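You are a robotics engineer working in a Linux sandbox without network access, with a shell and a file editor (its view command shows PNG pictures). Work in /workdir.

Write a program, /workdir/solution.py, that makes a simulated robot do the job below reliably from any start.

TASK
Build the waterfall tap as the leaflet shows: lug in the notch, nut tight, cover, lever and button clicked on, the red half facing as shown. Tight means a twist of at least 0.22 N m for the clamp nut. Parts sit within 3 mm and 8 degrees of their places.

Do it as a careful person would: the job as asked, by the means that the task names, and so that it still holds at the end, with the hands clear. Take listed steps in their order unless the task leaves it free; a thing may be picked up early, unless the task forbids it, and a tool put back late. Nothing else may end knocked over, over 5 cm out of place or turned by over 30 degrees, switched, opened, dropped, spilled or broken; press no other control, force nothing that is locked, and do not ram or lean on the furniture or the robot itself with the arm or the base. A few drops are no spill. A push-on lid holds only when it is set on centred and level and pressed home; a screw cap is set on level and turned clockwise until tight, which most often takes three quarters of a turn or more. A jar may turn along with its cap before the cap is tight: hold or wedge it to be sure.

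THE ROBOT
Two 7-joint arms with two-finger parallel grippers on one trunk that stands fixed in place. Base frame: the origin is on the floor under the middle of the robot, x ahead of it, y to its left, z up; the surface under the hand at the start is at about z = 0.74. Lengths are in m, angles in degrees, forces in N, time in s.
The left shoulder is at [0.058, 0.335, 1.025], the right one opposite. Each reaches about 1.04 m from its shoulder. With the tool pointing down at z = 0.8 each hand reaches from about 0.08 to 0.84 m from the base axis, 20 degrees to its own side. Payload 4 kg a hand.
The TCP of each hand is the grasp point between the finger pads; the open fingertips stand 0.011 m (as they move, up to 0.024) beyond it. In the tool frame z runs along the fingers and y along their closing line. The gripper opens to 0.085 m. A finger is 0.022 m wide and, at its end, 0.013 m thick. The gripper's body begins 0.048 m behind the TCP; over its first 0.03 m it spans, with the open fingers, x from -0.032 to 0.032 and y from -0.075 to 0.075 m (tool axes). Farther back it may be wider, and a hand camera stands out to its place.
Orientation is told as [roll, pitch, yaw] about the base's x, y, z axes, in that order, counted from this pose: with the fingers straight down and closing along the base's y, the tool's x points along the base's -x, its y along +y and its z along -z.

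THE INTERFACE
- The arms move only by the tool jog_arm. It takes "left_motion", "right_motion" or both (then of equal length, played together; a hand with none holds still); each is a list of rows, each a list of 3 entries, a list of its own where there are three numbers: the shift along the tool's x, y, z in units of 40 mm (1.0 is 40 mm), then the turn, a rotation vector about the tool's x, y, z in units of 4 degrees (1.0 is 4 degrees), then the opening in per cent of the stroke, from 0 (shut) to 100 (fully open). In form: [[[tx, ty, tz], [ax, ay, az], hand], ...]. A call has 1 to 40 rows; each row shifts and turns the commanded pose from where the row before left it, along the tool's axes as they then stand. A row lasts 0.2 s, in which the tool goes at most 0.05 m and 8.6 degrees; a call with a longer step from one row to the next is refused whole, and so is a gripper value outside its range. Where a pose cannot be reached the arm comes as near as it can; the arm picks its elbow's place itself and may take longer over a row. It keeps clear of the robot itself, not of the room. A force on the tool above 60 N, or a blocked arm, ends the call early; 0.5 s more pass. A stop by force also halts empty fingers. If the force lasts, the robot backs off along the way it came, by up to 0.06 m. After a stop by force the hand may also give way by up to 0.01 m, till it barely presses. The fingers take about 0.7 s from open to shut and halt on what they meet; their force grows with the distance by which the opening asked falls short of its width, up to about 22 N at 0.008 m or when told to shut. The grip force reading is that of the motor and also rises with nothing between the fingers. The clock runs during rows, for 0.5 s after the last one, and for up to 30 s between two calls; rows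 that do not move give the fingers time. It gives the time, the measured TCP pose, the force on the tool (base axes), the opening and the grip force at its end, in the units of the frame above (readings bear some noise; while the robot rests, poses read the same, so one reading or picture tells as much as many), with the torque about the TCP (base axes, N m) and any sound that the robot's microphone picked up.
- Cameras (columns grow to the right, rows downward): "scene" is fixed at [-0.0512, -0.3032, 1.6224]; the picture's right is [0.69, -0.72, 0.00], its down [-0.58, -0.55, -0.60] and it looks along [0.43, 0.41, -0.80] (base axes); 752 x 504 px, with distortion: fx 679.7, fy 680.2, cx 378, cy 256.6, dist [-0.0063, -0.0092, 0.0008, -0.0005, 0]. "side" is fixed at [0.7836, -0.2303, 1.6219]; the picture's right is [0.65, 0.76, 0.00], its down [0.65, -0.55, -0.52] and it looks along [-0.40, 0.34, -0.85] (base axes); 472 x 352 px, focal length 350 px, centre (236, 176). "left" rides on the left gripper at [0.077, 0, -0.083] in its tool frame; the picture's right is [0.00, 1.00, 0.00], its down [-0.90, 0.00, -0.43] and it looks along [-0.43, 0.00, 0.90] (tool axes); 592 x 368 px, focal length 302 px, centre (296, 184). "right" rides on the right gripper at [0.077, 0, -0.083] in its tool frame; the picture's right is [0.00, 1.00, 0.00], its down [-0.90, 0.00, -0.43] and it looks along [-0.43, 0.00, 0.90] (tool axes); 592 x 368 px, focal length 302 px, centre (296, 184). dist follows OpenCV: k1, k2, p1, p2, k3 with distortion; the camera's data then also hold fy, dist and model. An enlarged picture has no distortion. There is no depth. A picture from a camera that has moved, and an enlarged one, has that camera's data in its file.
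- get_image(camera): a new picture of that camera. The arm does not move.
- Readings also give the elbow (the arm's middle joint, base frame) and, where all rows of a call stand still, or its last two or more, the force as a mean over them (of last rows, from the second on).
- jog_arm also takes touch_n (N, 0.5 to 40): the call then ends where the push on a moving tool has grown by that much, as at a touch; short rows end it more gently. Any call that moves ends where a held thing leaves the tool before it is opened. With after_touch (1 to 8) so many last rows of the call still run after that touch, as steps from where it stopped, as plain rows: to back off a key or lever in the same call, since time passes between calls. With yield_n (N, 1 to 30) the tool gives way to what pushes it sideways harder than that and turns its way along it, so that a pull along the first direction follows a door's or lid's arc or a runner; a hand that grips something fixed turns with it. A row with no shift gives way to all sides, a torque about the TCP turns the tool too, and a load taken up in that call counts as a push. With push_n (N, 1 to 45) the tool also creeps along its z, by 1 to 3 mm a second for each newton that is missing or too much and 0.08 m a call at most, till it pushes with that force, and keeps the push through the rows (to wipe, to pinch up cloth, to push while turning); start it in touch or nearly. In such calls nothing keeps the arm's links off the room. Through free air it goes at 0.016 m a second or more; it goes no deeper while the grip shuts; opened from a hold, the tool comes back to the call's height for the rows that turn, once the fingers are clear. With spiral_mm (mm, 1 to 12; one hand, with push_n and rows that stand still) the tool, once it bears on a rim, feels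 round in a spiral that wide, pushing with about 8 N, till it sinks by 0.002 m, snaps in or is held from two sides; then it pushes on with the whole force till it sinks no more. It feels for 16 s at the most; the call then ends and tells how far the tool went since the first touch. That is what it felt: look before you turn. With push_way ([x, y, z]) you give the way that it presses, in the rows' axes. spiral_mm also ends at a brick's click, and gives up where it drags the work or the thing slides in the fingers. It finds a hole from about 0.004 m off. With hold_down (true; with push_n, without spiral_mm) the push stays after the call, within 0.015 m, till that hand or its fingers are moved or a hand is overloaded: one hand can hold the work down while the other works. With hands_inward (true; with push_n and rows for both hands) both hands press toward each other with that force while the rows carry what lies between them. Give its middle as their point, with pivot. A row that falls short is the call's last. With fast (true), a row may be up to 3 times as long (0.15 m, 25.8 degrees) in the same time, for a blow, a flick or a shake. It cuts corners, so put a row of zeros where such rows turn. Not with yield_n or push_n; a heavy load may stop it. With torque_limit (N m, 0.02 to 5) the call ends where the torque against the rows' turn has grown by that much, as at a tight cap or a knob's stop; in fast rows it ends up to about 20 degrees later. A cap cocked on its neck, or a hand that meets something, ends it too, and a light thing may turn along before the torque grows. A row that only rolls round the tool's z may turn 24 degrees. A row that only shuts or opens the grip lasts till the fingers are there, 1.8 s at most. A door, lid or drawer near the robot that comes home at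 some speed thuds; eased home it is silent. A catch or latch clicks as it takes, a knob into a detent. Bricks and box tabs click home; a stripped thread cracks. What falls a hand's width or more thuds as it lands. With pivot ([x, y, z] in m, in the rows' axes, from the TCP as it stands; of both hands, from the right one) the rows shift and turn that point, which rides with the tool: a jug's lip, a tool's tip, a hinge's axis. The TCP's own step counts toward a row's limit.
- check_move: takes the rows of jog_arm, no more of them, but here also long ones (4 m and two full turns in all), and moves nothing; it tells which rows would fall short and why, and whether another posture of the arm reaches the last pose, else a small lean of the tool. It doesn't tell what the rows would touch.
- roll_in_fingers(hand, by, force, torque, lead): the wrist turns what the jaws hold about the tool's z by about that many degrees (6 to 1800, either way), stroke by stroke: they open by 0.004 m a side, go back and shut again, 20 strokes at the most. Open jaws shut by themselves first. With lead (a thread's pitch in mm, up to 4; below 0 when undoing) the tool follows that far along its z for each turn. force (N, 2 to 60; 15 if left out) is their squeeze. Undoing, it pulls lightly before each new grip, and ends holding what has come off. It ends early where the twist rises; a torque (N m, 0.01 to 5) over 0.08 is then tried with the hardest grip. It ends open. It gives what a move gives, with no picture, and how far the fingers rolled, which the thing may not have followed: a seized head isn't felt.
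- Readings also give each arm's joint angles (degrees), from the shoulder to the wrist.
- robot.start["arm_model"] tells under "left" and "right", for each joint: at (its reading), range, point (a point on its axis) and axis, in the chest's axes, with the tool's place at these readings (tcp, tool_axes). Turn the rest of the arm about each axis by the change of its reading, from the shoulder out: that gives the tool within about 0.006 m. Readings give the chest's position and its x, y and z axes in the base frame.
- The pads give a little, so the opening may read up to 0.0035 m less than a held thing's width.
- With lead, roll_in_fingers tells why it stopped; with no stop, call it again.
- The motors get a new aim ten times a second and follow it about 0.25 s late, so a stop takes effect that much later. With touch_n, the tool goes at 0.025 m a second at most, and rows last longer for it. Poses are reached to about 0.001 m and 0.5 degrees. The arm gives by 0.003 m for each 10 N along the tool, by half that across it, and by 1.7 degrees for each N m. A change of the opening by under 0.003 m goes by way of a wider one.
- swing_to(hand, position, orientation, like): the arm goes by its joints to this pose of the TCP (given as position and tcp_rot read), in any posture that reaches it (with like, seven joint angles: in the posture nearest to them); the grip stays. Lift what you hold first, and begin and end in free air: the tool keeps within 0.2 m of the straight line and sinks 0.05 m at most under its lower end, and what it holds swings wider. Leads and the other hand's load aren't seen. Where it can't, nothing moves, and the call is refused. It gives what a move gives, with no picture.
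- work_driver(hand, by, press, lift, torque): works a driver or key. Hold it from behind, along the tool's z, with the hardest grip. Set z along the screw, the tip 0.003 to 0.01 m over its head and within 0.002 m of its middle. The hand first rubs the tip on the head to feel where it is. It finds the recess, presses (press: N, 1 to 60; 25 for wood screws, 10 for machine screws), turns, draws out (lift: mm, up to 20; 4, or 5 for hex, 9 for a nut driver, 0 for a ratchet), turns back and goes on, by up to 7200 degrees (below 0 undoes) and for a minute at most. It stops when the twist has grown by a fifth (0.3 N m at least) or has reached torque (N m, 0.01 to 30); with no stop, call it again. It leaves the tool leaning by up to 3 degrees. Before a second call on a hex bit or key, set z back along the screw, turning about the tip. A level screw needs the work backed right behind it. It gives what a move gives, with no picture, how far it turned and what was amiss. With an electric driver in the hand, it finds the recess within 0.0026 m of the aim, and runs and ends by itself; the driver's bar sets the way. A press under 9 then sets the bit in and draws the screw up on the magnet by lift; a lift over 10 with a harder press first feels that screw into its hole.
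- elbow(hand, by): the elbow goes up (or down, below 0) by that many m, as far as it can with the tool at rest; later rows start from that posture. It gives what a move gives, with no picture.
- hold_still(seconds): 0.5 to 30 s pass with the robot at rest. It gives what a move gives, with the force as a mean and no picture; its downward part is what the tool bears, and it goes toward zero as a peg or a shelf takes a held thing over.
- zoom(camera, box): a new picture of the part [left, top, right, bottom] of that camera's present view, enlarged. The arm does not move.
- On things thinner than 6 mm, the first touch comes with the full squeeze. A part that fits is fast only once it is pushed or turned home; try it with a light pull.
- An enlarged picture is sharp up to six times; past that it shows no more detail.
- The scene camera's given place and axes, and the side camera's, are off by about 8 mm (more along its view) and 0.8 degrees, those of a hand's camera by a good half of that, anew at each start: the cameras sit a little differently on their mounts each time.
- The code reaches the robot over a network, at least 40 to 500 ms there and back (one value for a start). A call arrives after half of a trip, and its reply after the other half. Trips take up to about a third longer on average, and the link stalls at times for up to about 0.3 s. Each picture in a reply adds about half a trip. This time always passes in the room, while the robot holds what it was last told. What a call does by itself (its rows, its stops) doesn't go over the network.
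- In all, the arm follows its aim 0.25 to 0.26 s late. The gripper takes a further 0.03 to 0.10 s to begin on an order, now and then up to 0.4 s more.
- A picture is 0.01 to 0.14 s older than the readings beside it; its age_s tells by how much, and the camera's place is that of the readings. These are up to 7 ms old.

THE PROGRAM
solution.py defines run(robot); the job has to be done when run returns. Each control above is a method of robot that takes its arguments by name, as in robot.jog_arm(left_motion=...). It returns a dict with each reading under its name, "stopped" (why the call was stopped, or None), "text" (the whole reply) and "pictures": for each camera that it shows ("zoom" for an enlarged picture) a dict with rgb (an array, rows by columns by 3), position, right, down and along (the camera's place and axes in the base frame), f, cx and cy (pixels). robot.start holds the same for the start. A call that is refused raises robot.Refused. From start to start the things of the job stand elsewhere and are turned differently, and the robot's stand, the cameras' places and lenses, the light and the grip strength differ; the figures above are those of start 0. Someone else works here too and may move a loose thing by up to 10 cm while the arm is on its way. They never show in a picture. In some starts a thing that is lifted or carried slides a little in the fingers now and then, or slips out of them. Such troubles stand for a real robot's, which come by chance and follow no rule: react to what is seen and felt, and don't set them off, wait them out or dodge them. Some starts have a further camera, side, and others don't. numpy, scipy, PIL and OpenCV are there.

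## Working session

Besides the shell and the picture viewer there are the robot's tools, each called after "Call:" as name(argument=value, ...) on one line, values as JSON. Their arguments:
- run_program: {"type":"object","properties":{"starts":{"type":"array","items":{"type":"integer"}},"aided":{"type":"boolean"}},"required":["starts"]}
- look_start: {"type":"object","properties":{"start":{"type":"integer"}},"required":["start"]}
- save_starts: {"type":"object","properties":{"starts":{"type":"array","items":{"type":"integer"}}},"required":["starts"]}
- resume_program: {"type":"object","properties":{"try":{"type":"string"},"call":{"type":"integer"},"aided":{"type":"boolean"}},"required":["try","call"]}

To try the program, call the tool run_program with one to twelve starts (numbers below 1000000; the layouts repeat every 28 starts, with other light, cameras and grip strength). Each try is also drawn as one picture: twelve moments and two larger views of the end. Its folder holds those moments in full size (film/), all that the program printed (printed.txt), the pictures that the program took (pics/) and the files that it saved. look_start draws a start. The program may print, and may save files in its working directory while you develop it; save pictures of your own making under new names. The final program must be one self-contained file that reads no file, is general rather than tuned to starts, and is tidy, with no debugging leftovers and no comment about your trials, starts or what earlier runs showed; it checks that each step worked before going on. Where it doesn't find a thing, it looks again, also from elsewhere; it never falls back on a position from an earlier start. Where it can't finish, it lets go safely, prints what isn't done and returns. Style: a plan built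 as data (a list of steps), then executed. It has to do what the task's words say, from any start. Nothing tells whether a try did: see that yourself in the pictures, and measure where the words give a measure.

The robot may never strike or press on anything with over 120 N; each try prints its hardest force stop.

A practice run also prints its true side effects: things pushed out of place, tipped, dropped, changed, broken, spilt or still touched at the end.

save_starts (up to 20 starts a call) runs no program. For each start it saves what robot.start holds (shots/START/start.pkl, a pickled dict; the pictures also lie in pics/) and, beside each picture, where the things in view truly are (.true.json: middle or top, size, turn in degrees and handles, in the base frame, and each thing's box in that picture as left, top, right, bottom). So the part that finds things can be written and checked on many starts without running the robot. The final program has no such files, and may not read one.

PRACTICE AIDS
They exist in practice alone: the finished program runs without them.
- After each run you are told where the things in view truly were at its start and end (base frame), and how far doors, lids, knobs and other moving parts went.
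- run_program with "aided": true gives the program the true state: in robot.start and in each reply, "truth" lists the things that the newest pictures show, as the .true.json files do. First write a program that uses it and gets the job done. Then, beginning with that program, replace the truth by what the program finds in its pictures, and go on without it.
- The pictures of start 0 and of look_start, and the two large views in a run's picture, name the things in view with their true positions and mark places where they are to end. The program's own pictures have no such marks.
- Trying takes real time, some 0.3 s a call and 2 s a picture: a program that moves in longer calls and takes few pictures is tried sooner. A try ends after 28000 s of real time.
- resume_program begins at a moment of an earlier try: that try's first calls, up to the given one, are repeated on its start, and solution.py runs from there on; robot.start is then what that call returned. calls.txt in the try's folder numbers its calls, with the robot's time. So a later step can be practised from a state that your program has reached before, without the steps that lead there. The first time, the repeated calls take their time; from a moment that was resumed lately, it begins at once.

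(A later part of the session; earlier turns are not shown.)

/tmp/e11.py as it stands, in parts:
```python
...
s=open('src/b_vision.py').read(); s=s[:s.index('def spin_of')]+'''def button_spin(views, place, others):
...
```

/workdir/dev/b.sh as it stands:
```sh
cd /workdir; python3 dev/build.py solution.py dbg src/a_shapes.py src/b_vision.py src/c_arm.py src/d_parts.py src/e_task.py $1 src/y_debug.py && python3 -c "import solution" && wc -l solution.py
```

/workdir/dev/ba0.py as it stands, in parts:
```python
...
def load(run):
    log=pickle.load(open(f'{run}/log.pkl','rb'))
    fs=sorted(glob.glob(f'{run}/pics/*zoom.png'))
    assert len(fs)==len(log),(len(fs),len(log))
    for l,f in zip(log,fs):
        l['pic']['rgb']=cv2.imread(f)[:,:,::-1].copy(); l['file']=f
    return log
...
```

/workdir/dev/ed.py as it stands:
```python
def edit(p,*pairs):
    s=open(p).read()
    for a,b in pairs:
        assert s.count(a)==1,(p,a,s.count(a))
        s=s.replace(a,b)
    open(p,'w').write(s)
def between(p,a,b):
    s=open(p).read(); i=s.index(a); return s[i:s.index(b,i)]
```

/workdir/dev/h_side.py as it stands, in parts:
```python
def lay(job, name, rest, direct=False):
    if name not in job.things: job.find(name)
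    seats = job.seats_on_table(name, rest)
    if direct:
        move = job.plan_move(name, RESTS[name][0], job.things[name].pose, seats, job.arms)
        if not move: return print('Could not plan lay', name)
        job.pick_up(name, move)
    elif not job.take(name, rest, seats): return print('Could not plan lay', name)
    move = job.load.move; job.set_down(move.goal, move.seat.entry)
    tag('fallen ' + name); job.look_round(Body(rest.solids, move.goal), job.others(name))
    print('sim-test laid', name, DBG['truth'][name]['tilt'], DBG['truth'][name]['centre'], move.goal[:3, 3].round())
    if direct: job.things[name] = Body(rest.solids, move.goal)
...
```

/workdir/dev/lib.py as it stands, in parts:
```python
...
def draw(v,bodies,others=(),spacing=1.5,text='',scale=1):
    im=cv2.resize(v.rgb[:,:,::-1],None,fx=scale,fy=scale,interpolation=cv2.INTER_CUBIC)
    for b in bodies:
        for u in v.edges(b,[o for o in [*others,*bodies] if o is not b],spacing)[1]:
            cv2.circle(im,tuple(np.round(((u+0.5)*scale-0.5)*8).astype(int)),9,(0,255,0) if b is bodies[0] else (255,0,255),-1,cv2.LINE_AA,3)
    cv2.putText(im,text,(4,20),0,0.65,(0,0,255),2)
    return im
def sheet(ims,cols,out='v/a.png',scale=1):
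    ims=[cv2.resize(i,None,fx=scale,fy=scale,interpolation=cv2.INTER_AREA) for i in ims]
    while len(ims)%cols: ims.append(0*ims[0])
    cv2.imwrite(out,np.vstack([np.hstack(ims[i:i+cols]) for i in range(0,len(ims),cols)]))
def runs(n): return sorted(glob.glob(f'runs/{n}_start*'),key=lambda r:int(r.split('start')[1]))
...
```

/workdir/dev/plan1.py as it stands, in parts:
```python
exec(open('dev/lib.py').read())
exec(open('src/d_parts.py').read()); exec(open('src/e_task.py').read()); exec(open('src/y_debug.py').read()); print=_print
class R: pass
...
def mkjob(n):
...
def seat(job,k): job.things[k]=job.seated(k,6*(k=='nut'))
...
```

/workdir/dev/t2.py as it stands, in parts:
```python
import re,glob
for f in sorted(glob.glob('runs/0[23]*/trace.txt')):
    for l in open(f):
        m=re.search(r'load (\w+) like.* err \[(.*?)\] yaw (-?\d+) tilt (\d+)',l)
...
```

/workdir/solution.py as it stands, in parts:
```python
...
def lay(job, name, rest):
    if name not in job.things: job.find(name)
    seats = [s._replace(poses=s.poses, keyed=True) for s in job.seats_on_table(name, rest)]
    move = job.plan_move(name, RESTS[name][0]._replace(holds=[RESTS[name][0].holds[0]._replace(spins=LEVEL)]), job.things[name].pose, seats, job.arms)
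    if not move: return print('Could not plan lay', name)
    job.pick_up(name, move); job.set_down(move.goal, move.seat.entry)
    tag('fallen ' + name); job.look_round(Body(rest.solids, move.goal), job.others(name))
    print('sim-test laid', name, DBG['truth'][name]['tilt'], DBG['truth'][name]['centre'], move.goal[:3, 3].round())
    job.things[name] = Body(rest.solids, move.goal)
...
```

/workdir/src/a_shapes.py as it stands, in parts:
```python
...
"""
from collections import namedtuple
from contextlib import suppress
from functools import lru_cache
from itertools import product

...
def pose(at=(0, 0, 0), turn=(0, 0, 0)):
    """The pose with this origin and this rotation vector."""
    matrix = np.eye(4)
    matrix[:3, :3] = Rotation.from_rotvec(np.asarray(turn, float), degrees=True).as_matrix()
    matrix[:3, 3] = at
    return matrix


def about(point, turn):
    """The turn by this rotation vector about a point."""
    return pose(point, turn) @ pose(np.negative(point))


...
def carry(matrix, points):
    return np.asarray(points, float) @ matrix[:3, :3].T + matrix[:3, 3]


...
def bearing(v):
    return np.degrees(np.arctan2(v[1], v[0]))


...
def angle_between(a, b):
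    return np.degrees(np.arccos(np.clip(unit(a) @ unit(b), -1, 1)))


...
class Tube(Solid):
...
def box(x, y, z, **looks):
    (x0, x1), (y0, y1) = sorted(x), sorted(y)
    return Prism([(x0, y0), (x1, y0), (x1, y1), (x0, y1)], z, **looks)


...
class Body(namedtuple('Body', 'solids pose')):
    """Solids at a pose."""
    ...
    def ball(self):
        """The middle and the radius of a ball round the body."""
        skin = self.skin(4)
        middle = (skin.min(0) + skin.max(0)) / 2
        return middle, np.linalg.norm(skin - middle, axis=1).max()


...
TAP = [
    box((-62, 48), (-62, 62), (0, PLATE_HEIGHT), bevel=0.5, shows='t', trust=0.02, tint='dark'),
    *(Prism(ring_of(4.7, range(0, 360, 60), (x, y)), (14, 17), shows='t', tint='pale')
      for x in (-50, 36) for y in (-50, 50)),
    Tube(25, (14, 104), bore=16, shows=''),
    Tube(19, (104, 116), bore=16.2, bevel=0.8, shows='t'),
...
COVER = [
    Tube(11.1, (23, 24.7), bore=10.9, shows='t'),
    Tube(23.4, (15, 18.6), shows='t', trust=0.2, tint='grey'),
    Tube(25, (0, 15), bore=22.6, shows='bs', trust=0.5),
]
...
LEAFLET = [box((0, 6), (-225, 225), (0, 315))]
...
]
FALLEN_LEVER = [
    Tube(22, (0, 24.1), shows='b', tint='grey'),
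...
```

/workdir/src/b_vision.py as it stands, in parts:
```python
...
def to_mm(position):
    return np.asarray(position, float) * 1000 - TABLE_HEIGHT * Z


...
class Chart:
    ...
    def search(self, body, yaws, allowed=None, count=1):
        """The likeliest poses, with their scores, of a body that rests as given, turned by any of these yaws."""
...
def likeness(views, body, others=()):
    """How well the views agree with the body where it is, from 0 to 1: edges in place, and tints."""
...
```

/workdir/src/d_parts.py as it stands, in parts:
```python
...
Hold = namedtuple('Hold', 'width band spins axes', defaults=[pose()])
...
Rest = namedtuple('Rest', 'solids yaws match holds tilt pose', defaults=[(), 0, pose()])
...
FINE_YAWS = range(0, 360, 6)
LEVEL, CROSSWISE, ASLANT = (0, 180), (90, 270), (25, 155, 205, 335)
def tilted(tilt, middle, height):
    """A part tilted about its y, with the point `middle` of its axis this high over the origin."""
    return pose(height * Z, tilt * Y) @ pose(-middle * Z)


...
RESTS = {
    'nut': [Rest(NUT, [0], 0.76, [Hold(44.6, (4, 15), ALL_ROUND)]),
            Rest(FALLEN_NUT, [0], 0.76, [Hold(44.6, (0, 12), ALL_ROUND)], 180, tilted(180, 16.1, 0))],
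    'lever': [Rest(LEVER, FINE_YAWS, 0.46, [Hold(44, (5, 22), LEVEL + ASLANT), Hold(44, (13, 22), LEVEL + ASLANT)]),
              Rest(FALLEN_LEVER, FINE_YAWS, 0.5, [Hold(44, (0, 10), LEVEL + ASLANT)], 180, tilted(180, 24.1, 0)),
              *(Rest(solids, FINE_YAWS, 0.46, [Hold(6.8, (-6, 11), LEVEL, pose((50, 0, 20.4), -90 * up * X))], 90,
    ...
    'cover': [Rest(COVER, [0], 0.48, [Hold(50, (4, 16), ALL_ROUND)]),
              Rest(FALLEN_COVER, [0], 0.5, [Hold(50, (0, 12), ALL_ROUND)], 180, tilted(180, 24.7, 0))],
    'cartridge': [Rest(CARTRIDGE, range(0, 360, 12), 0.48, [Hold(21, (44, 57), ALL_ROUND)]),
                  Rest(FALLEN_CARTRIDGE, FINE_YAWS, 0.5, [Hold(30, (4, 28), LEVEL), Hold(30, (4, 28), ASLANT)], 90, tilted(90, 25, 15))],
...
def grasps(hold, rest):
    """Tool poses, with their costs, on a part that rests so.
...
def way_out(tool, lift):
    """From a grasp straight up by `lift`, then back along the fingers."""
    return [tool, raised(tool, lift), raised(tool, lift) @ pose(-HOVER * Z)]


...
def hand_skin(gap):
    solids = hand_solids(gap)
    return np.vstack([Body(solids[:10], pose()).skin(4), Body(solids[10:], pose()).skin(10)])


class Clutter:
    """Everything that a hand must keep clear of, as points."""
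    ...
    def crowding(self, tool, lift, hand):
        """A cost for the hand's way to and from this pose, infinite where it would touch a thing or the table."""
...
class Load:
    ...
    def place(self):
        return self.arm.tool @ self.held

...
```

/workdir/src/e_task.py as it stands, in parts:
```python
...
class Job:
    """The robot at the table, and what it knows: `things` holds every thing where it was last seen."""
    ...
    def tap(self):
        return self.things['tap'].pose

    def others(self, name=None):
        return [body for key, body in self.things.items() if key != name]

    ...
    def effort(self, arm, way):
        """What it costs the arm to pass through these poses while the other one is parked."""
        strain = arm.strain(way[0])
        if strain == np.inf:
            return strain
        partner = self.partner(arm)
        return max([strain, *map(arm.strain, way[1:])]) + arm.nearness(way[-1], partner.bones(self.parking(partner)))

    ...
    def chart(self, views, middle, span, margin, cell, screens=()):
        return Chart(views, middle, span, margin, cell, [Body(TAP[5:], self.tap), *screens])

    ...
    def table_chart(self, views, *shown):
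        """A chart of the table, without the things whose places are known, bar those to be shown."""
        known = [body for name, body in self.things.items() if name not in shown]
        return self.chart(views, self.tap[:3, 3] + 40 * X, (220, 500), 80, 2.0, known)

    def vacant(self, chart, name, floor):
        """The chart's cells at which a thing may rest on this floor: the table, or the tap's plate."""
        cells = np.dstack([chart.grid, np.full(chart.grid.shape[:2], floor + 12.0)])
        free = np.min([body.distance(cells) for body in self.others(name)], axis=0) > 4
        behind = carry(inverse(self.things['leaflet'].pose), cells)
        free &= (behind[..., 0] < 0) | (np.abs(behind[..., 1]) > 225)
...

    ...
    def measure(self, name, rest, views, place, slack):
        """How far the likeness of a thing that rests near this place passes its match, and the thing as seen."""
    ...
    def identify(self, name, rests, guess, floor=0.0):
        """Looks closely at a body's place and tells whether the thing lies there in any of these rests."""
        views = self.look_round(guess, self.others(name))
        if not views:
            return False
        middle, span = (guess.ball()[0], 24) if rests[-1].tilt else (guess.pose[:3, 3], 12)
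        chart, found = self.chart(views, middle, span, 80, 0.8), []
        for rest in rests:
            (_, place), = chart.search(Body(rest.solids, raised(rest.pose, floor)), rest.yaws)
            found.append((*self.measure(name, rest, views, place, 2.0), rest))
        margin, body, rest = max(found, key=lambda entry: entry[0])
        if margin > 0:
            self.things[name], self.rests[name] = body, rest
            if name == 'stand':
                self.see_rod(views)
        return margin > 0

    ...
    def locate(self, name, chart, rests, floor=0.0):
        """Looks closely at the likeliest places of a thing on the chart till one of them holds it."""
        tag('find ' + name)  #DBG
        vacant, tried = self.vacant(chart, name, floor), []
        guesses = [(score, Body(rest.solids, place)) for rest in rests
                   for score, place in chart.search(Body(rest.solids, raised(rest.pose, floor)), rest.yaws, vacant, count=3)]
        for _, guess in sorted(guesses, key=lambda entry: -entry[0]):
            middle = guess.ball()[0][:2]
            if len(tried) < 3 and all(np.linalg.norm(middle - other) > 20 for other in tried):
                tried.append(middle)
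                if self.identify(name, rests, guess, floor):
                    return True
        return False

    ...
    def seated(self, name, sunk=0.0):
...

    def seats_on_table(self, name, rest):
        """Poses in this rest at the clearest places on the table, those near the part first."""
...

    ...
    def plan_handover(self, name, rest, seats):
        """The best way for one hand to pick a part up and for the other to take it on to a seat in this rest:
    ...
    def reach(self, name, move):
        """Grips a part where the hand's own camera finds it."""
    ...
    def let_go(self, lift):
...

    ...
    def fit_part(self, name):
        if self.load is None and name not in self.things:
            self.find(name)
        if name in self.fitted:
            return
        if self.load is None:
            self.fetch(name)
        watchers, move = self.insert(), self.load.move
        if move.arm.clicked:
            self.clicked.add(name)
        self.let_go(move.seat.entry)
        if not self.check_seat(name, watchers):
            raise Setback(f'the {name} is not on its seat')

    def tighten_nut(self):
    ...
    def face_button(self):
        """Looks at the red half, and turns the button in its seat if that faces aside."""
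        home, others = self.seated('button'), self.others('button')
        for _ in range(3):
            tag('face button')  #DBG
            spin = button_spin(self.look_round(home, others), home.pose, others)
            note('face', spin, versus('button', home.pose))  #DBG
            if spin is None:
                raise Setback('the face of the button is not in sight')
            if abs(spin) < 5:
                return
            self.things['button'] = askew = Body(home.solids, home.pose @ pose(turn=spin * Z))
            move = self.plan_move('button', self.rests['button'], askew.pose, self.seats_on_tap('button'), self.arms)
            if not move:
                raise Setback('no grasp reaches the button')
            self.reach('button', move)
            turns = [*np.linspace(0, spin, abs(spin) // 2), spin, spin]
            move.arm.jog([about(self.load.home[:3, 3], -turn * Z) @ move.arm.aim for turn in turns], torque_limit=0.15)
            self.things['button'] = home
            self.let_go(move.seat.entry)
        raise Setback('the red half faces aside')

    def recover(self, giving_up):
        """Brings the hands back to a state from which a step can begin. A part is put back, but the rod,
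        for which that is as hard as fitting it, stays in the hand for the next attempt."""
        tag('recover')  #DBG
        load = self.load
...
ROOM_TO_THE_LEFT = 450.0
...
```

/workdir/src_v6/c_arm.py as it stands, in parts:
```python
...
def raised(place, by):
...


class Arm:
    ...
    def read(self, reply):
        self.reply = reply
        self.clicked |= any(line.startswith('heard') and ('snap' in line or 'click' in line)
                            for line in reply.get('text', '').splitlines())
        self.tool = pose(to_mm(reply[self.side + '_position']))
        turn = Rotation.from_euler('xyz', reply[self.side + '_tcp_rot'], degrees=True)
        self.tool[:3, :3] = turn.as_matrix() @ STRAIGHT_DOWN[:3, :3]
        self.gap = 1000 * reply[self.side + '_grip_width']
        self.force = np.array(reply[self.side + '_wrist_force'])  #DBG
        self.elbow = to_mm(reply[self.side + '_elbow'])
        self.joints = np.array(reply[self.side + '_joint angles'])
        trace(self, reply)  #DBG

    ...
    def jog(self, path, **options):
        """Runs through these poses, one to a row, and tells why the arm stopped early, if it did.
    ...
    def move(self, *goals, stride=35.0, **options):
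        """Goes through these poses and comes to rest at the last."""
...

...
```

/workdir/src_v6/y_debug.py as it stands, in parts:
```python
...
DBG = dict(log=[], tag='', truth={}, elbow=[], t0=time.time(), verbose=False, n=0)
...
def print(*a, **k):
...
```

Call:
run_program(starts=[147,148], aided=true)

```text
start 147: the program ran to its end; ended at 334 s after 123 calls; force stops 0; side effects: none; picture: runs/037_start147/film.png
truly, at the start (base frame, m): flow comb middle [0.39, 0.101, 0.753], turned -109.0 degrees; tap cartridge middle [0.559, 0.338, 0.775], turned -171.0 degrees; pop-up rod middle [0.487, 0.163, 0.79], turned -86.0 degrees; clamp nut middle [0.366, 0.235, 0.748], turned 104.0 degrees; dome cover middle [0.544, 0.022, 0.753], turned 61.0 degrees; mixer lever middle [0.418, -0.112, 0.752], turned -55.0 degrees; red and blue index button middle [0.317, 0.029, 0.747], turned -79.0 degrees; rod stand middle [0.486, 0.164, 0.756], turned -86.0 degrees; leaflet middle [0.785, -0.002, 0.873], turned -74.0 degrees
truly, at the end (base frame, m): flow comb middle [0.39, 0.101, 0.753], turned -109.0 degrees; tap cartridge middle [0.559, 0.338, 0.775], turned -171.0 degrees; pop-up rod middle [0.487, 0.163, 0.79], turned -86.0 degrees; clamp nut middle [0.366, 0.235, 0.748], turned 104.0 degrees; dome cover middle [0.544, 0.022, 0.753], turned 61.0 degrees; mixer lever middle [0.418, -0.112, 0.752], turned -55.0 degrees; red and blue index button middle [0.317, 0.029, 0.747], turned -79.0 degrees; rod stand middle [0.486, 0.164, 0.756], turned -86.0 degrees
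Could not plan lay nut
Could not plan lay cover
sim 334.0 real 446 pictures 36 calls 89 max left elbow y 0.4986 swings 7 turn 0

start 148: the program ran to its end; ended at 328 s after 134 calls; force stops 0; side effects: none; picture: runs/037_start148/film.png
truly, at the start (base frame, m): flow comb middle [0.399, -0.05, 0.753], turned -118.0 degrees; tap cartridge middle [0.308, -0.222, 0.775], turned -143.0 degrees; pop-up rod middle [0.446, 0.119, 0.79], turned -91.0 degrees; clamp nut middle [0.277, -0.09, 0.748], turned 27.0 degrees; dome cover middle [0.513, -0.038, 0.753], turned -125.0 degrees; mixer lever middle [0.486, -0.368, 0.752], turned -4.0 degrees; red and blue index button middle [0.479, -0.102, 0.747], turned 123.0 degrees; rod stand middle [0.445, 0.12, 0.756], turned -91.0 degrees; leaflet middle [0.718, -0.246, 0.873], turned -99.0 degrees
truly, at the end (base frame, m): flow comb middle [0.399, -0.05, 0.753], turned -118.0 degrees; tap cartridge middle [0.308, -0.222, 0.775], turned -143.0 degrees; pop-up rod middle [0.446, 0.119, 0.79], turned -91.0 degrees; clamp nut middle [0.277, -0.09, 0.748], turned 27.0 degrees; dome cover middle [0.513, -0.038, 0.753], turned -125.0 degrees; mixer lever middle [0.486, -0.368, 0.752], turned -4.0 degrees; red and blue index button middle [0.479, -0.102, 0.747], turned 123.0 degrees; rod stand middle [0.445, 0.12, 0.756], turned -91.0 degrees
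Could not plan lay nut
Could not plan lay cover
sim 327.9 real 448 pictures 36 calls 100 max left elbow y 0.3628 swings 11 turn 0
```

```bash
cd /workdir; grep -h -o "heard:.*" runs/0[23]*/trace.txt | sort | uniq -c | sort -rn; grep "heard:.*pop" runs/0[23]*/trace.txt | cut -c1-220; grep " 12[34][0-9]\.[0-9] s" runs/036_start145/calls.txt; export OMP_NUM_THREADS=1; python3 - <<'EOF'
exec(open('dev/plan1.py').read().split("if __name__")[0])
job=mkjob(7); name='cover'; rest=Rest(COVER, [0], 0, [], 90, tilted(90, 8, 25))
hold=RESTS[name][0].holds[0]; cl=Clutter(job.others(name)); seats=job.seats_on_table(name,rest); place=job.things[name].pose
for c,g in list(grasps(hold,RESTS[name][0]))[-12:]:
    t=place@g; u=[p@g for p in seats[0].poses]
    print(round(c,1),round(angle_between(t[:3,2],-Z)),[round(job.effort(a,way_out(t,16)),1) for a in job.arms],cl.crowding(t,16,hand_skin(66)),round(angle_between(u[0][:3,2],-Z)),min(job.effort(a,way_out(x,16)) for a in job.arms for x in u),min(cl.crowding(x,16,hand_skin(66)) for x in u))
EOF
```

```text
    150 heard: snap
     95 heard: thud
      7 heard: thud, thud
      3 heard: pop
      2 heard: thud, thud, thud
      1 heard: thud, thud, thud, thud
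      1 heard: thud | stops so far: 1
      1 heard: thud | hardest press of base, trunk or arm so far: 46 N | stops so far: 1
runs/024_start18/trace.txt:    [623] insert cover r [550.  -83.1 155. ] F[ 0.5 -0.6 -0.4] gap 49.6 |  | heard: pop
runs/036_start143/trace.txt:    [1324] pick button r [404.3 -29.6 183. ] F[-0.4 -0.5  0.3] gap 18.7 |  | heard: pop
runs/036_start145/trace.txt:    [1245] pick button l [405.   18.9 183.8] F[-0.5  2.9  1.1] gap 18.8 |  | heard: pop
505 1232.2 s jog_arm
506 1233.8 s jog_arm
507 1235.2 s jog_arm
508 1236.6 s jog_arm
509 1237.9 s jog_arm
510 1239.3 s jog_arm
511 1240.7 s jog_arm
512 1241.8 s jog_arm
513 1244.8 s jog_arm
514 1245.8 s jog_arm
515 1248.5 s jog_arm
6.1 52 [inf, np.float64(inf)] inf 38 1.6385202510119259 0.0
6.2 52 [inf, np.float64(inf)] inf 38 1.6362897923122335 0.0
6.6 52 [inf, np.float64(inf)] inf 38 1.6348103256268347 0.0
7.1 52 [inf, np.float64(inf)] inf 38 1.6333369639245297 0.0
7.3 52 [inf, inf] inf 142 inf inf
6.8 52 [inf, inf] inf 142 inf inf
6.2 52 [inf, inf] 1.772351738017515 142 inf inf
6.1 52 [inf, inf] 1.3217104105631705 142 inf inf
5.8 52 [inf, inf] 0.8698916447634678 142 inf inf
5.9 52 [inf, inf] 0.4846100022307631 142 inf inf
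6.3 52 [inf, inf] 0.26598236573331074 142 inf inf
6.8 52 [inf, inf] 0.028420163868733066 142 inf inf
```

```bash
cd /workdir; cat > /tmp/e14.py <<'EOF'
exec(open('dev/ed.py').read())
edit('src/c_arm.py',
("""        self.clicked |= any(line.startswith('heard') and ('snap' in line or 'click' in line)
                            for line in reply.get('text', '').splitlines())
""","""        for line in reply.get('text', '').splitlines():
            for sound in re.findall('snap|click|pop', line) if line.startswith('heard') else ():
                self.clicked = sound != 'pop'
"""))
edit('src/a_shapes.py',("from collections import namedtuple\n","import re\nfrom collections import namedtuple\n"))
edit('src/e_task.py',
("""        if move.arm.clicked:
            self.clicked.add(name)
        self.let_go(move.seat.entry)
""","""        self.let_go(move.seat.entry)
        if move.arm.clicked:
            self.clicked.add(name)
"""),
("""        \"\"\"Looks at the red half, and turns the button in its seat if that faces aside.\"\"\"
        home, others = self.seated('button'), self.others('button')
        for _ in range(3):
""","""        \"\"\"Looks at the red half and, if that faces aside, turns the button and clicks it in again.\"\"\"
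        home, others = self.seated('button'), self.others('button')
        for _ in range(3):
            self.fit_part('button')
"""),
("""            self.reach('button', move)
            turns = [*np.linspace(0, spin, abs(spin) // 2), spin, spin]
            move.arm.jog([about(self.load.home[:3, 3], -turn * Z) @ move.arm.aim for turn in turns], torque_limit=0.15)
            self.things['button'] = home
            self.let_go(move.seat.entry)
""","""            self.reach('button', move)
            arm, turns = move.arm, [*np.linspace(0, spin, abs(spin) // 2), spin, spin]
            arm.clicked = True
            arm.jog([about(self.load.home[:3, 3], -turn * Z) @ arm.aim for turn in turns], torque_limit=0.15)
            if arm.clicked:
                self.let_go(move.seat.entry)
                self.things['button'] = home
            if not arm.clicked:
                self.fitted.discard('button')
                self.clicked.discard('button')
"""))
EOF
python3 /tmp/e14.py; python3 - <<'EOF'
import pickle,glob,re,collections
SH={'flow comb': 'comb', 'tap cartridge': 'cartridge', 'pop-up rod': 'rod', 'clamp nut': 'nut', 'dome cover': 'cover','mixer lever': 'lever', 'red and blue index button': 'button'}
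for r in sorted(glob.glob('runs/0[23]*/log.pkl')):
    tr=r.replace('log.pkl','trace.txt')
    try: T=open(tr).read()
    except: continue
    ev=[(int(m[0]),m[1],m[2]) for m in re.findall(r'\[(\d+)\] ((?:pick|insert|hand over|set down|recover) ?\w*) [lr] (\[[^\]]*\]).*left the tool',T)]
    if not ev: continue
    L=pickle.load(open(r,'rb'))['log']
    for t,tag,at in ev:
        n=tag.split()[-1]; o=[x for l in L if l['time']>t for x in l['truth'] or [] if SH.get(x['name'])==n][:1]
        print(r[5:-8],t,tag,at,o and (o[0]['centre'],o[0]['tilt']))
C=collections.defaultdict(collections.Counter)
for r in glob.glob('runs/029*/log.pkl')+glob.glob('runs/030*/log.pkl'):
    L=pickle.load(open(r,'rb'))['log']; seen=set()
    for l in L:
        if l['tag'].startswith(('survey','fallen')):
            for x in l['truth'] or []:
                if x['name'] in SH and x['tilt']>8: seen.add((SH[x['name']],round(x['tilt'],-1)))
    for n,t in seen: C[n][t]+=1
print(dict(C), len(glob.glob('runs/029*/log.pkl')+glob.glob('runs/030*/log.pkl')))
EOF
```

```text
024_start10 772 insert button [404.   20.9 210.8] ([0.326, -0.079, 0.747], 180)
026_start23 864 insert lever [514.  -99.9 196.1] ([0.522, -0.244, 0.752], 0)
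028_start3 714 pick lever [496.5 106.1  47.7] ([0.478, 0.1, 0.752], 0)
028_start7 348 insert cartridge [469.9  72.4 208.5] ([0.528, 0.243, 0.754], 90)
029_start29 461 pick cartridge [359.1 172.2 155.4] ([0.386, 0.224, 0.757], 90)
029_start30 405 pick nut [663.1 222.2 112. ] ([0.662, 0.214, 0.748], 0)
029_start36 331 pick nut [275.1 -86.1  43.4] ([0.276, -0.091, 0.748], 0)
030_start41 1093 hand over comb [ 407.5 -170.3  277.8] ([0.318, -0.145, 0.746], 90)
030_start43 989 pick rod [577.7 306.9  32.4] ([0.563, 0.31, 0.745], 87)
030_start45 970 pick nut [347.2 107.8 112.6] ([0.348, 0.107, 0.748], 180)
030_start46 1716 pick rod [524.6 331.8  32.2] []
030_start47 293 pick lever [ 620.8 -213.1  170. ] ([0.737, -0.226, 0.752], 180)
030_start47 802 pick cover [489.1 376.  119.4] ([0.49, 0.376, 0.753], 180)
030_start47 1468 pick rod [619.4 254.   45.7] ([0.609, 0.244, 0.745], 87)
030_start49 336 pick lever [494.2 -17.2 112.2] ([0.459, -0.001, 0.752], 0)
030_start49 432 pick lever [457.5 -21.9 113.2] ([0.462, 0.002, 0.752], 0)
030_start49 1189 hand over cover [ 448.8 -138.8  300.4] ([0.528, -0.074, 0.753], 180)
030_start49 1314 set down cover [424.4 -95.3 258.4] ([0.407, 0.628, 0.753], 180)
030_start50 604 pick nut [363.5 153.5 111.5] ([0.364, 0.153, 0.748], 0)
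030_start50 1311 pick rod [406.  185.9  33.7] ([0.409, 0.195, 0.745], 87)
031_start121 639 pick cover [ 429.6 -197.9   50.9] ([0.431, -0.204, 0.753], 0)
031_start121 717 pick cover [ 431.5 -203.1  110.2] ([0.439, -0.217, 0.753], 0)
035_start140 764 pick lever [ 460.1 -221.8  113.2] ([0.538, -0.203, 0.759], 90)
036_start144 794 pick lever [ 542.2 -270.4  113. ] ([0.614, -0.292, 0.752], 180)
036_start144 1032 pick lever [ 442.8 -250.9  113.1] ([0.468, -0.251, 0.752], 0)
{'cartridge': Counter({90: 8}), 'rod': Counter({90: 18}), 'comb': Counter({90: 17, 180: 1}), 'button': Counter({180: 7, 90: 5, 60: 3}), 'nut': Counter({180: 9}), 'cover': Counter({180: 12, 90: 1}), 'lever': Counter({180: 6, 90: 2, 20: 1, 150: 1})} 20
```

```bash
cd /workdir; python3 - <<'EOF'
exec(open('dev/ed.py').read())
edit('dev/h_wheel.py',("    seats = [s._replace(poses=s.poses, keyed=True) for s in job.seats_on_table(name, rest)]\n","    seats = job.seats_on_table(name, rest)\n"),
("RESTS[name][0]._replace(holds=[RESTS[name][0].holds[0]._replace(spins=LEVEL)])","RESTS[name][0]"))
EOF
sh dev/b.sh dev/h_wheel.py
```

```text
1814 solution.py
```

Call:
run_program(starts=[147,148,149], aided=true)

```text
start 147: the program ran to its end; ended at 561 s after 193 calls; force stops 0; side effects: none; picture: runs/038_start147/film.png
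truly, at the start (base frame, m): flow comb middle [0.39, 0.101, 0.753], turned -109.0 degrees; tap cartridge middle [0.559, 0.338, 0.775], turned -171.0 degrees; pop-up rod middle [0.487, 0.163, 0.79], turned -86.0 degrees; clamp nut middle [0.366, 0.235, 0.748], turned 104.0 degrees; dome cover middle [0.544, 0.022, 0.753], turned 61.0 degrees; mixer lever middle [0.418, -0.112, 0.752], turned -55.0 degrees; red and blue index button middle [0.317, 0.029, 0.747], turned -79.0 degrees; rod stand middle [0.486, 0.164, 0.756], turned -86.0 degrees; leaflet middle [0.785, -0.002, 0.873], turned -74.0 degrees
truly, at the end (base frame, m): flow comb middle [0.39, 0.101, 0.753], turned -109.0 degrees; tap cartridge middle [0.559, 0.338, 0.775], turned -171.0 degrees; pop-up rod middle [0.487, 0.163, 0.79], turned -86.0 degrees; clamp nut middle [0.408, 0.29, 0.763], turned 180.0 degrees; dome cover middle [0.544, 0.022, 0.753], turned 61.0 degrees; mixer lever middle [0.418, -0.112, 0.752], turned -55.0 degrees; red and blue index button middle [0.317, 0.029, 0.747], turned -79.0 degrees; rod stand middle [0.486, 0.164, 0.756], turned -86.0 degrees
Could not lay nut: stopped in row 7 (left hand): the held thing left the tool; the commanded pose is now the measured one
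sim-test laid nut 90 [0.408, 0.29, 0.763] [415. 298.  22.]
Could not plan lay cover
sim 561.0 real 1073 pictures 46 calls 149 max left elbow y 0.4986 swings 7 turn 0.4

start 148: the program ran to its end; ended at 526 s after 205 calls; force stops 0; side effects: none; picture: runs/038_start148/film.png
truly, at the start (base frame, m): flow comb middle [0.399, -0.05, 0.753], turned -118.0 degrees; tap cartridge middle [0.308, -0.222, 0.775], turned -143.0 degrees; pop-up rod middle [0.446, 0.119, 0.79], turned -91.0 degrees; clamp nut middle [0.277, -0.09, 0.748], turned 27.0 degrees; dome cover middle [0.513, -0.038, 0.753], turned -125.0 degrees; mixer lever middle [0.486, -0.368, 0.752], turned -4.0 degrees; red and blue index button middle [0.479, -0.102, 0.747], turned 123.0 degrees; rod stand middle [0.445, 0.12, 0.756], turned -91.0 degrees; leaflet middle [0.718, -0.246, 0.873], turned -99.0 degrees
truly, at the end (base frame, m): flow comb middle [0.399, -0.05, 0.753], turned -118.0 degrees; tap cartridge middle [0.308, -0.222, 0.775], turned -143.0 degrees; pop-up rod middle [0.446, 0.119, 0.79], turned -91.0 degrees; clamp nut middle [0.37, -0.405, 0.763], turned 150.0 degrees; dome cover middle [0.371, 0.039, 0.766], turned 60.0 degrees; mixer lever middle [0.486, -0.368, 0.752], turned -4.0 degrees; red and blue index button middle [0.479, -0.102, 0.747], turned 123.0 degrees; rod stand middle [0.445, 0.12, 0.756], turned -91.0 degrees
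sim-test laid nut 90 [0.37, -0.405, 0.763] [ 360. -408.   22.]
sim-test laid cover 90 [0.371, 0.039, 0.766] [357.  43.  25.]
sim 525.8 real 910 pictures 42 calls 165 max left elbow y 0.3834 swings 11 turn 0.3

start 149: the program ran to its end; ended at 466 s after 192 calls; force stops 0; side effects: none; picture: runs/038_start149/film.png
truly, at the start (base frame, m): flow comb middle [0.501, 0.126, 0.753], turned 78.0 degrees; tap cartridge middle [0.403, -0.014, 0.775], turned -180.0 degrees; pop-up rod middle [0.589, 0.133, 0.79], turned -64.0 degrees; clamp nut middle [0.363, 0.058, 0.748], turned -143.0 degrees; dome cover middle [0.428, -0.202, 0.753], turned 146.0 degrees; mixer lever middle [0.603, 0.022, 0.752], turned -147.0 degrees; red and blue index button middle [0.514, 0.036, 0.747], turned -40.0 degrees; rod stand middle [0.588, 0.134, 0.756], turned -64.0 degrees
truly, at the end (base frame, m): flow comb middle [0.501, 0.126, 0.753], turned 78.0 degrees; tap cartridge middle [0.403, -0.014, 0.775], turned -180.0 degrees; pop-up rod middle [0.589, 0.133, 0.79], turned -64.0 degrees; clamp nut middle [0.54, -0.302, 0.763], turned 0.0 degrees; dome cover middle [0.466, -0.205, 0.766], turned 0.0 degrees; mixer lever middle [0.603, 0.022, 0.752], turned -147.0 degrees; red and blue index button middle [0.514, 0.036, 0.747], turned -40.0 degrees; rod stand middle [0.588, 0.134, 0.756], turned -64.0 degrees
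sim-test laid nut 90 [0.54, -0.302, 0.763] [ 545. -309.   22.]
sim-test laid cover 90 [0.466, -0.205, 0.766] [ 465. -193.   25.]
sim 466.3 real 812 pictures 42 calls 152 max left elbow y 0.3796 swings 8 turn 0.3
```

```bash
cd /workdir; export OMP_NUM_THREADS=1 OPENBLAS_NUM_THREADS=1; cat > /tmp/e15.py <<'EOF'
exec(open('dev/ed.py').read())
edit('src/a_shapes.py',
("FALLEN_LEVER = [","""NUT_ON_ITS_RIM = [Tube(22.3, (0, 16.1), bore=11)]
COVER_ON_ITS_RIM = [
    Tube(25, (0, 15), bore=22.6),
    Tube(22, (15, 19), bore=18, shows='t'),
    Tube(12, (19, 24.7), bore=10.9, shows='t'),
    box((-25, -24), (-7, 7), (1, 14), shows='', tint='grey'),
]
FALLEN_LEVER = ["""))
edit('src/d_parts.py',
("""180, tilted(180, 16.1, 0))],
""","""180, tilted(180, 16.1, 0)),
            Rest(NUT_ON_ITS_RIM, FINE_YAWS, 0.6, [Hold(44.6, (0, 12), LEVEL)], 90, tilted(90, 8, 22.5))],
"""),
("""180, tilted(180, 24.7, 0))],
""","""180, tilted(180, 24.7, 0)),
              Rest(COVER_ON_ITS_RIM, FINE_YAWS, 0.5, [Hold(50, (0, 12), LEVEL)], 90, tilted(90, 8, 25.3))],
"""))
EOF
python3 /tmp/e15.py; cat > dev/side2.py <<'EOF'
exec(open('dev/plan1.py').read().split("if __name__")[0])
globals()['show_measure']=lambda *a:None
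if os.environ.get('P'): exec(open(os.environ['P']).read())
def one(arg):
    r,name=arg
    D=pickle.load(open(f'{r}/log.pkl','rb')); D,V,_=load(r,None,D['mounts']); out=[]
    rb=R(); rb.start=pickle.load(open(f"shots/{int(r.split('start')[1])%28}/start.pkl",'rb')); job=Job(rb); DBG['job']=job
    for k,p in D['things'].items():
        job.things[k]=Body({'tap':TAP,'leaflet':LEAFLET}.get(k) or RESTS[k][0].solids,p)
        if k in RESTS: job.rests[k]=RESTS[k][0]
    job.arms[0].leftmost=job.tap[1,3]+ROOM_TO_THE_LEFT
    t=D['truth'][name]; c=to_mm(t['centre']); job.things.pop(name,None)
    if t['tilt']<45: return [],[]
    sv=[v for v in V if v.tag=='survey'][-4:]; chart=job.table_chart(sv); vac=job.vacant(chart,name,0)
    out.append(f"{r} {name} survey {[[(round(float(s),2),round(np.linalg.norm(Body(x.solids,p).ball()[0]-c))) for s,p in chart.search(Body(x.solids,x.pose),x.yaws,vac,2)] for x in RESTS[name]]}")
    views=[v for v in V if v.tag=='fallen '+name]; chart=job.chart(views,c+[5,-5,0],24,80,0.8); found=[]
    for rest in RESTS[name]:
        (_,place),=chart.search(Body(rest.solids,rest.pose),rest.yaws)
        found.append((*job.measure(name,rest,views,place,2.0),rest))
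    m,b,rest=found[-1]
    out.append(f"   {[round(float(m+x.match),2) for m,_,x in found]} {b.ball()[0]-c} {bearing(b.pose[:3,1]):.0f} {t['yaw']} {[round(likeness([v],b),2) for v in views]}")
    false=[]
    for i,l in enumerate(D['log'][:-1]):
        if l['tag'].startswith('find') and l.get('bodies') and D['log'][i+1].get('bodies') and np.allclose(l['bodies'][0][1],D['log'][i+1]['bodies'][0][1]) and os.environ.get('F'):
            ch=job.chart(V[i:i+2],l['bodies'][0][1][:3,3],24,80,0.8); (_,place),=ch.search(Body(rest.solids,rest.pose),rest.yaws)
            false.append((l['bodies'][0][0],round(likeness(V[i:i+2],job.measure(name,rest,V[i:i+2],place,2.0)[1]),2)))
    out.append(f'   false {false}')
    job.things[name],job.rests[name]=b,rest; globals()['note']=lambda *a:out.append(' '.join(map(fmt,a))[:150])
    if os.environ.get('H'): job.plan_handover(name,RESTS[name][0],job.seats_on_table(name,RESTS[name][0]))
    return out,[draw(v,[b])[:,110:480] for v in views]
if __name__=='__main__':
    from multiprocessing import Pool
    O=Pool(2).map(one,[(r,n) for n in ('nut','cover') for r in runs('038')],1)
    for o,_ in O: print('\n'.join(o))
    sheet([i for _,ims in O for i in ims],4,scale=0.85)
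EOF
F=1 H=1 python3 dev/side2.py
```

```text
runs/038_start147 nut survey [[(0.34, 17), (0.23, 23)], [(0.32, 17), (0.25, 22)], [(0.36, 31), (0.36, 1)]]
   [0.33, 0.29, 0.33] [15.5 -1.  -0.5] -89 180.0 [0.38, 0.28]
   false [('nut', 0.24), ('lever', 0.24), ('stand', 0.42), ('cover', 0.31), ('cartridge', 0.34), ('button', 0.16), ('comb', 0.29), ('nut', 0.24)]
handover nut 38 cost 11.77 giver left room 4.16 postures [  25.   22.    0.  101.  -57.   47. -100.] [  4.  15.   0. 108. -53.  61.  15.] leans [45, 4
runs/038_start148 nut survey [[(0.27, 17), (0.16, 281)], [(0.3, 15), (0.21, 455)], [(0.34, 258), (0.31, 299)]]
   [0.29, 0.26, 0.26] [-11.2   5.3  -0.5] 61 150.0 [0.21, 0.33]
   false [('nut', 0.31), ('lever', 0.34), ('stand', 0.37), ('cover', 0.43), ('cartridge', 0.23), ('button', 0.4), ('comb', 0.2)]
handover nut 22 cost 14.06 giver right room 4.16 postures [-17.  27.   0.  96. -36.  94.  82.] [ 38.  38.   0.  74. -55.  65. -37.] leans [50, 50]
runs/038_start149 nut survey [[(0.26, 16), (0.13, 120)], [(0.23, 16), (0.17, 119)], [(0.33, 1), (0.27, 426)]]
   [0.19, 0.29, 0.8] [-0.2 -0.8 -0.5] 0 0.0 [0.81, 0.79]
   false [('nut', 0.23), ('lever', 0.27), ('stand', 0.34), ('cover', 0.29), ('cartridge', 0.22), ('button', 0.17), ('comb', 0.36)]
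handover nut 116 cost 10.91 giver left room 11.30 postures [ 26.  34.   0.  90. -72.  52.  99.] [-12.  29.   0.  97. -56.  80.  24.] leans [57, 57]

runs/038_start148 cover survey [[(0.13, 15), (0.08, 20)], [(0.1, 15), (0.08, 152)], [(0.27, 145), (0.2, 188)]]
   [0.23, 0.2, 0.46] [-4.   3.4 -0.7] 60 60.0 [0.46, 0.46]
   false [('nut', 0.09), ('lever', 0.33), ('stand', 0.16), ('cover', 0.28), ('cartridge', 0.19), ('button', 0.26), ('comb', 0.35)]
handover cover 25 cost 9.34 giver left room 3.85 postures [ 42.  27.   0.  92. -53.  41.  71.] [-17.  14.   0. 110. -44.  77.  23.] leans [45, 45]
runs/038_start149 cover survey [[(0.1, 19), (0.08, 16)], [(0.09, 17), (0.05, 15)], [(0.17, 307), (0.17, 345)]]
   [0.15, 0.17, 0.17] [-12.3   7.6  -0.7] -91 0.0 [0.23, 0.11]
   false [('nut', 0.07), ('lever', 0.2), ('stand', 0.11), ('cover', 0.19), ('cartridge', 0.19), ('button', 0.09), ('comb', 0.2)]
handover cover 57 cost 9.07 giver right room 3.85 postures [-10.  26.   0.  94. -46.  76. -74.] [ 33.  34.   0.  77. -49.  52. -19.] leans [45, 45]
```

View /workdir/v/a.png

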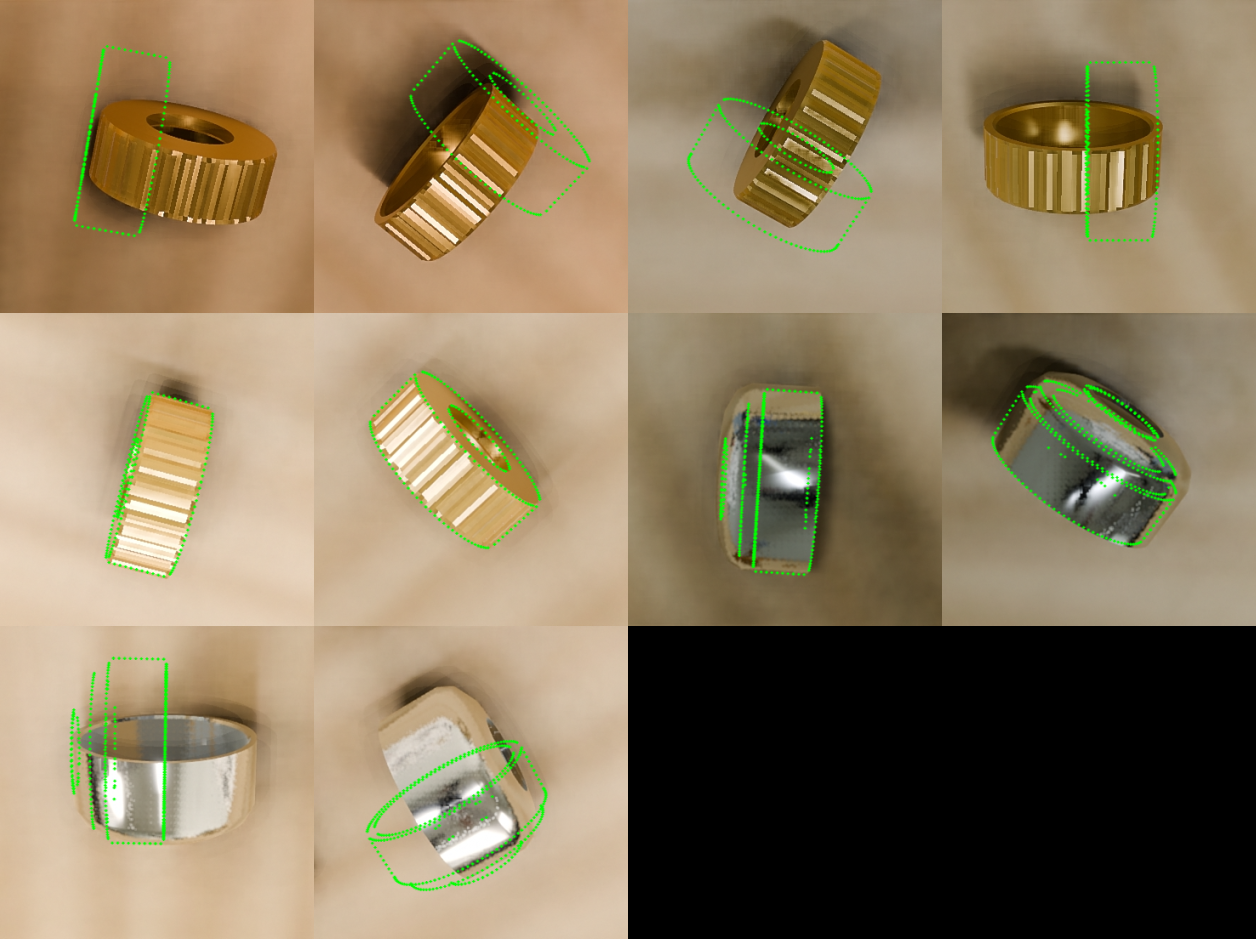

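```bash
cd /workdir; export OMP_NUM_THREADS=1 OPENBLAS_NUM_THREADS=1; cat > /tmp/e16.py <<'EOF'
exec(open('dev/ed.py').read())
edit('src/a_shapes.py',
("NUT_ON_ITS_RIM = [Tube(22.3, (0, 16.1), bore=11)]","NUT_ON_ITS_RIM = [Tube(22.3, (0, 13), bore=19.5, shows='bs'), Tube(22.3, (13, 16.1), bore=11, shows='t')]"),
("""    Tube(25, (0, 15), bore=22.6),
    Tube(22, (15, 19), bore=18, shows='t'),
    Tube(12, (19, 24.7), bore=10.9, shows='t'),
    box((-25, -24), (-7, 7), (1, 14), shows='', tint='grey'),
""","""    Tube(25.2, (0, 17), bore=23, shows='b'),
    Tube(22, (17, 21.5), shows=''),
    Tube(11.1, (21.5, 24.7), bore=10.9, shows='t'),
    box((-25.2, -22), (-11, 11), (1, 16), shows='', tint='grey'),
"""))
edit('src/e_task.py',
("""        chart, found = self.chart(views, middle, span, 80, 0.8), []
        for rest in rests:
            (_, place), = chart.search(Body(rest.solids, raised(rest.pose, floor)), rest.yaws)
            found.append((*self.measure(name, rest, views, place, 2.0), rest))
""","""        chart, found = self.chart(views, middle, span, 80, 0.8), []
        for rest in rests:
            for yaws in np.array_split(rest.yaws, 4 if rest.tilt == 90 else 1):
                (_, place), = chart.search(Body(rest.solids, raised(rest.pose, floor)), yaws)
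                found.append((*self.measure(name, rest, views, place, 2.0), rest))
"""),
("""        guesses = [(score, Body(rest.solids, place)) for rest in rests
                   for score, place in chart.search(Body(rest.solids, raised(rest.pose, floor)), rest.yaws, vacant, count=3)]
        for _, guess in sorted(guesses, key=lambda entry: -entry[0]):
            middle = guess.ball()[0][:2]
            if len(tried) < 3 and all(np.linalg.norm(middle - other) > 20 for other in tried):
""","""        guesses = [[Body(rest.solids, place)
                    for _, place in chart.search(Body(rest.solids, raised(rest.pose, floor)), rest.yaws, vacant, count=3)]
                   for rest in rests]
        for guess in chain(*zip(*guesses)):
            middle = guess.ball()[0][:2]
            if len(tried) < len(rests) + 2 and all(np.linalg.norm(middle - other) > 20 for other in tried):
"""))
edit('src/a_shapes.py',("from itertools import product","from itertools import chain, product"))
edit('dev/side2.py',("""        (_,place),=chart.search(Body(rest.solids,rest.pose),rest.yaws)
        found.append((*job.measure(name,rest,views,place,2.0),rest))
    m,b,rest=found[-1]""","""      for yaws in np.array_split(rest.yaws, 4 if rest.tilt == 90 else 1):
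        (_,place),=chart.search(Body(rest.solids,rest.pose),yaws)
        found.append((*job.measure(name,rest,views,place,2.0),rest))
    m,b,rest=max(found[2:],key=lambda e:e[0])"""),("{b.ball()[0]-c}","{carry(b.pose,(0,0,8 if name=='nut' else 13))-c}"))
EOF
python3 /tmp/e16.py; python3 dev/side2.py
```

```text
runs/038_start147 nut survey [[(0.34, 17), (0.23, 23)], [(0.32, 17), (0.25, 22)], [(0.44, 1), (0.42, 18)]]
   [0.33, 0.29, 0.26, 0.35, 0.34, 0.88] [-0.5 -0.2 -0.5] 0 180.0 [0.84, 0.91]
   false []
runs/038_start148 nut survey [[(0.27, 17), (0.16, 281)], [(0.3, 15), (0.21, 455)], [(0.37, 16), (0.36, 258)]]
   [0.29, 0.26, 0.92, 0.36, 0.79, 0.29] [-0.8 -0.4 -0.5] 150 150.0 [0.91, 0.92]
   false []
runs/038_start149 nut survey [[(0.26, 16), (0.13, 120)], [(0.23, 16), (0.17, 119)], [(0.35, 2), (0.33, 428)]]
   [0.19, 0.29, 0.14, 0.26, 0.79, 0.78] [-0.2 -0.8 -0.5] 1 0.0 [0.81, 0.76]
   false []

runs/038_start148 cover survey [[(0.13, 15), (0.08, 20)], [(0.1, 15), (0.08, 152)], [(0.25, 153), (0.23, 7)]]
   [0.23, 0.2, 0.26, 0.62, 0.22, 0.71] [-0.1  0.7 -0.7] 60 60.0 [0.8, 0.61]
   false []
runs/038_start149 cover survey [[(0.1, 19), (0.08, 16)], [(0.09, 17), (0.05, 15)], [(0.17, 305), (0.17, 355)]]
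   [0.15, 0.17, 0.25, 0.12, 0.18, 0.61] [-0.2 -1.6 -0.7] -0 0.0 [0.71, 0.45]
   false []
```

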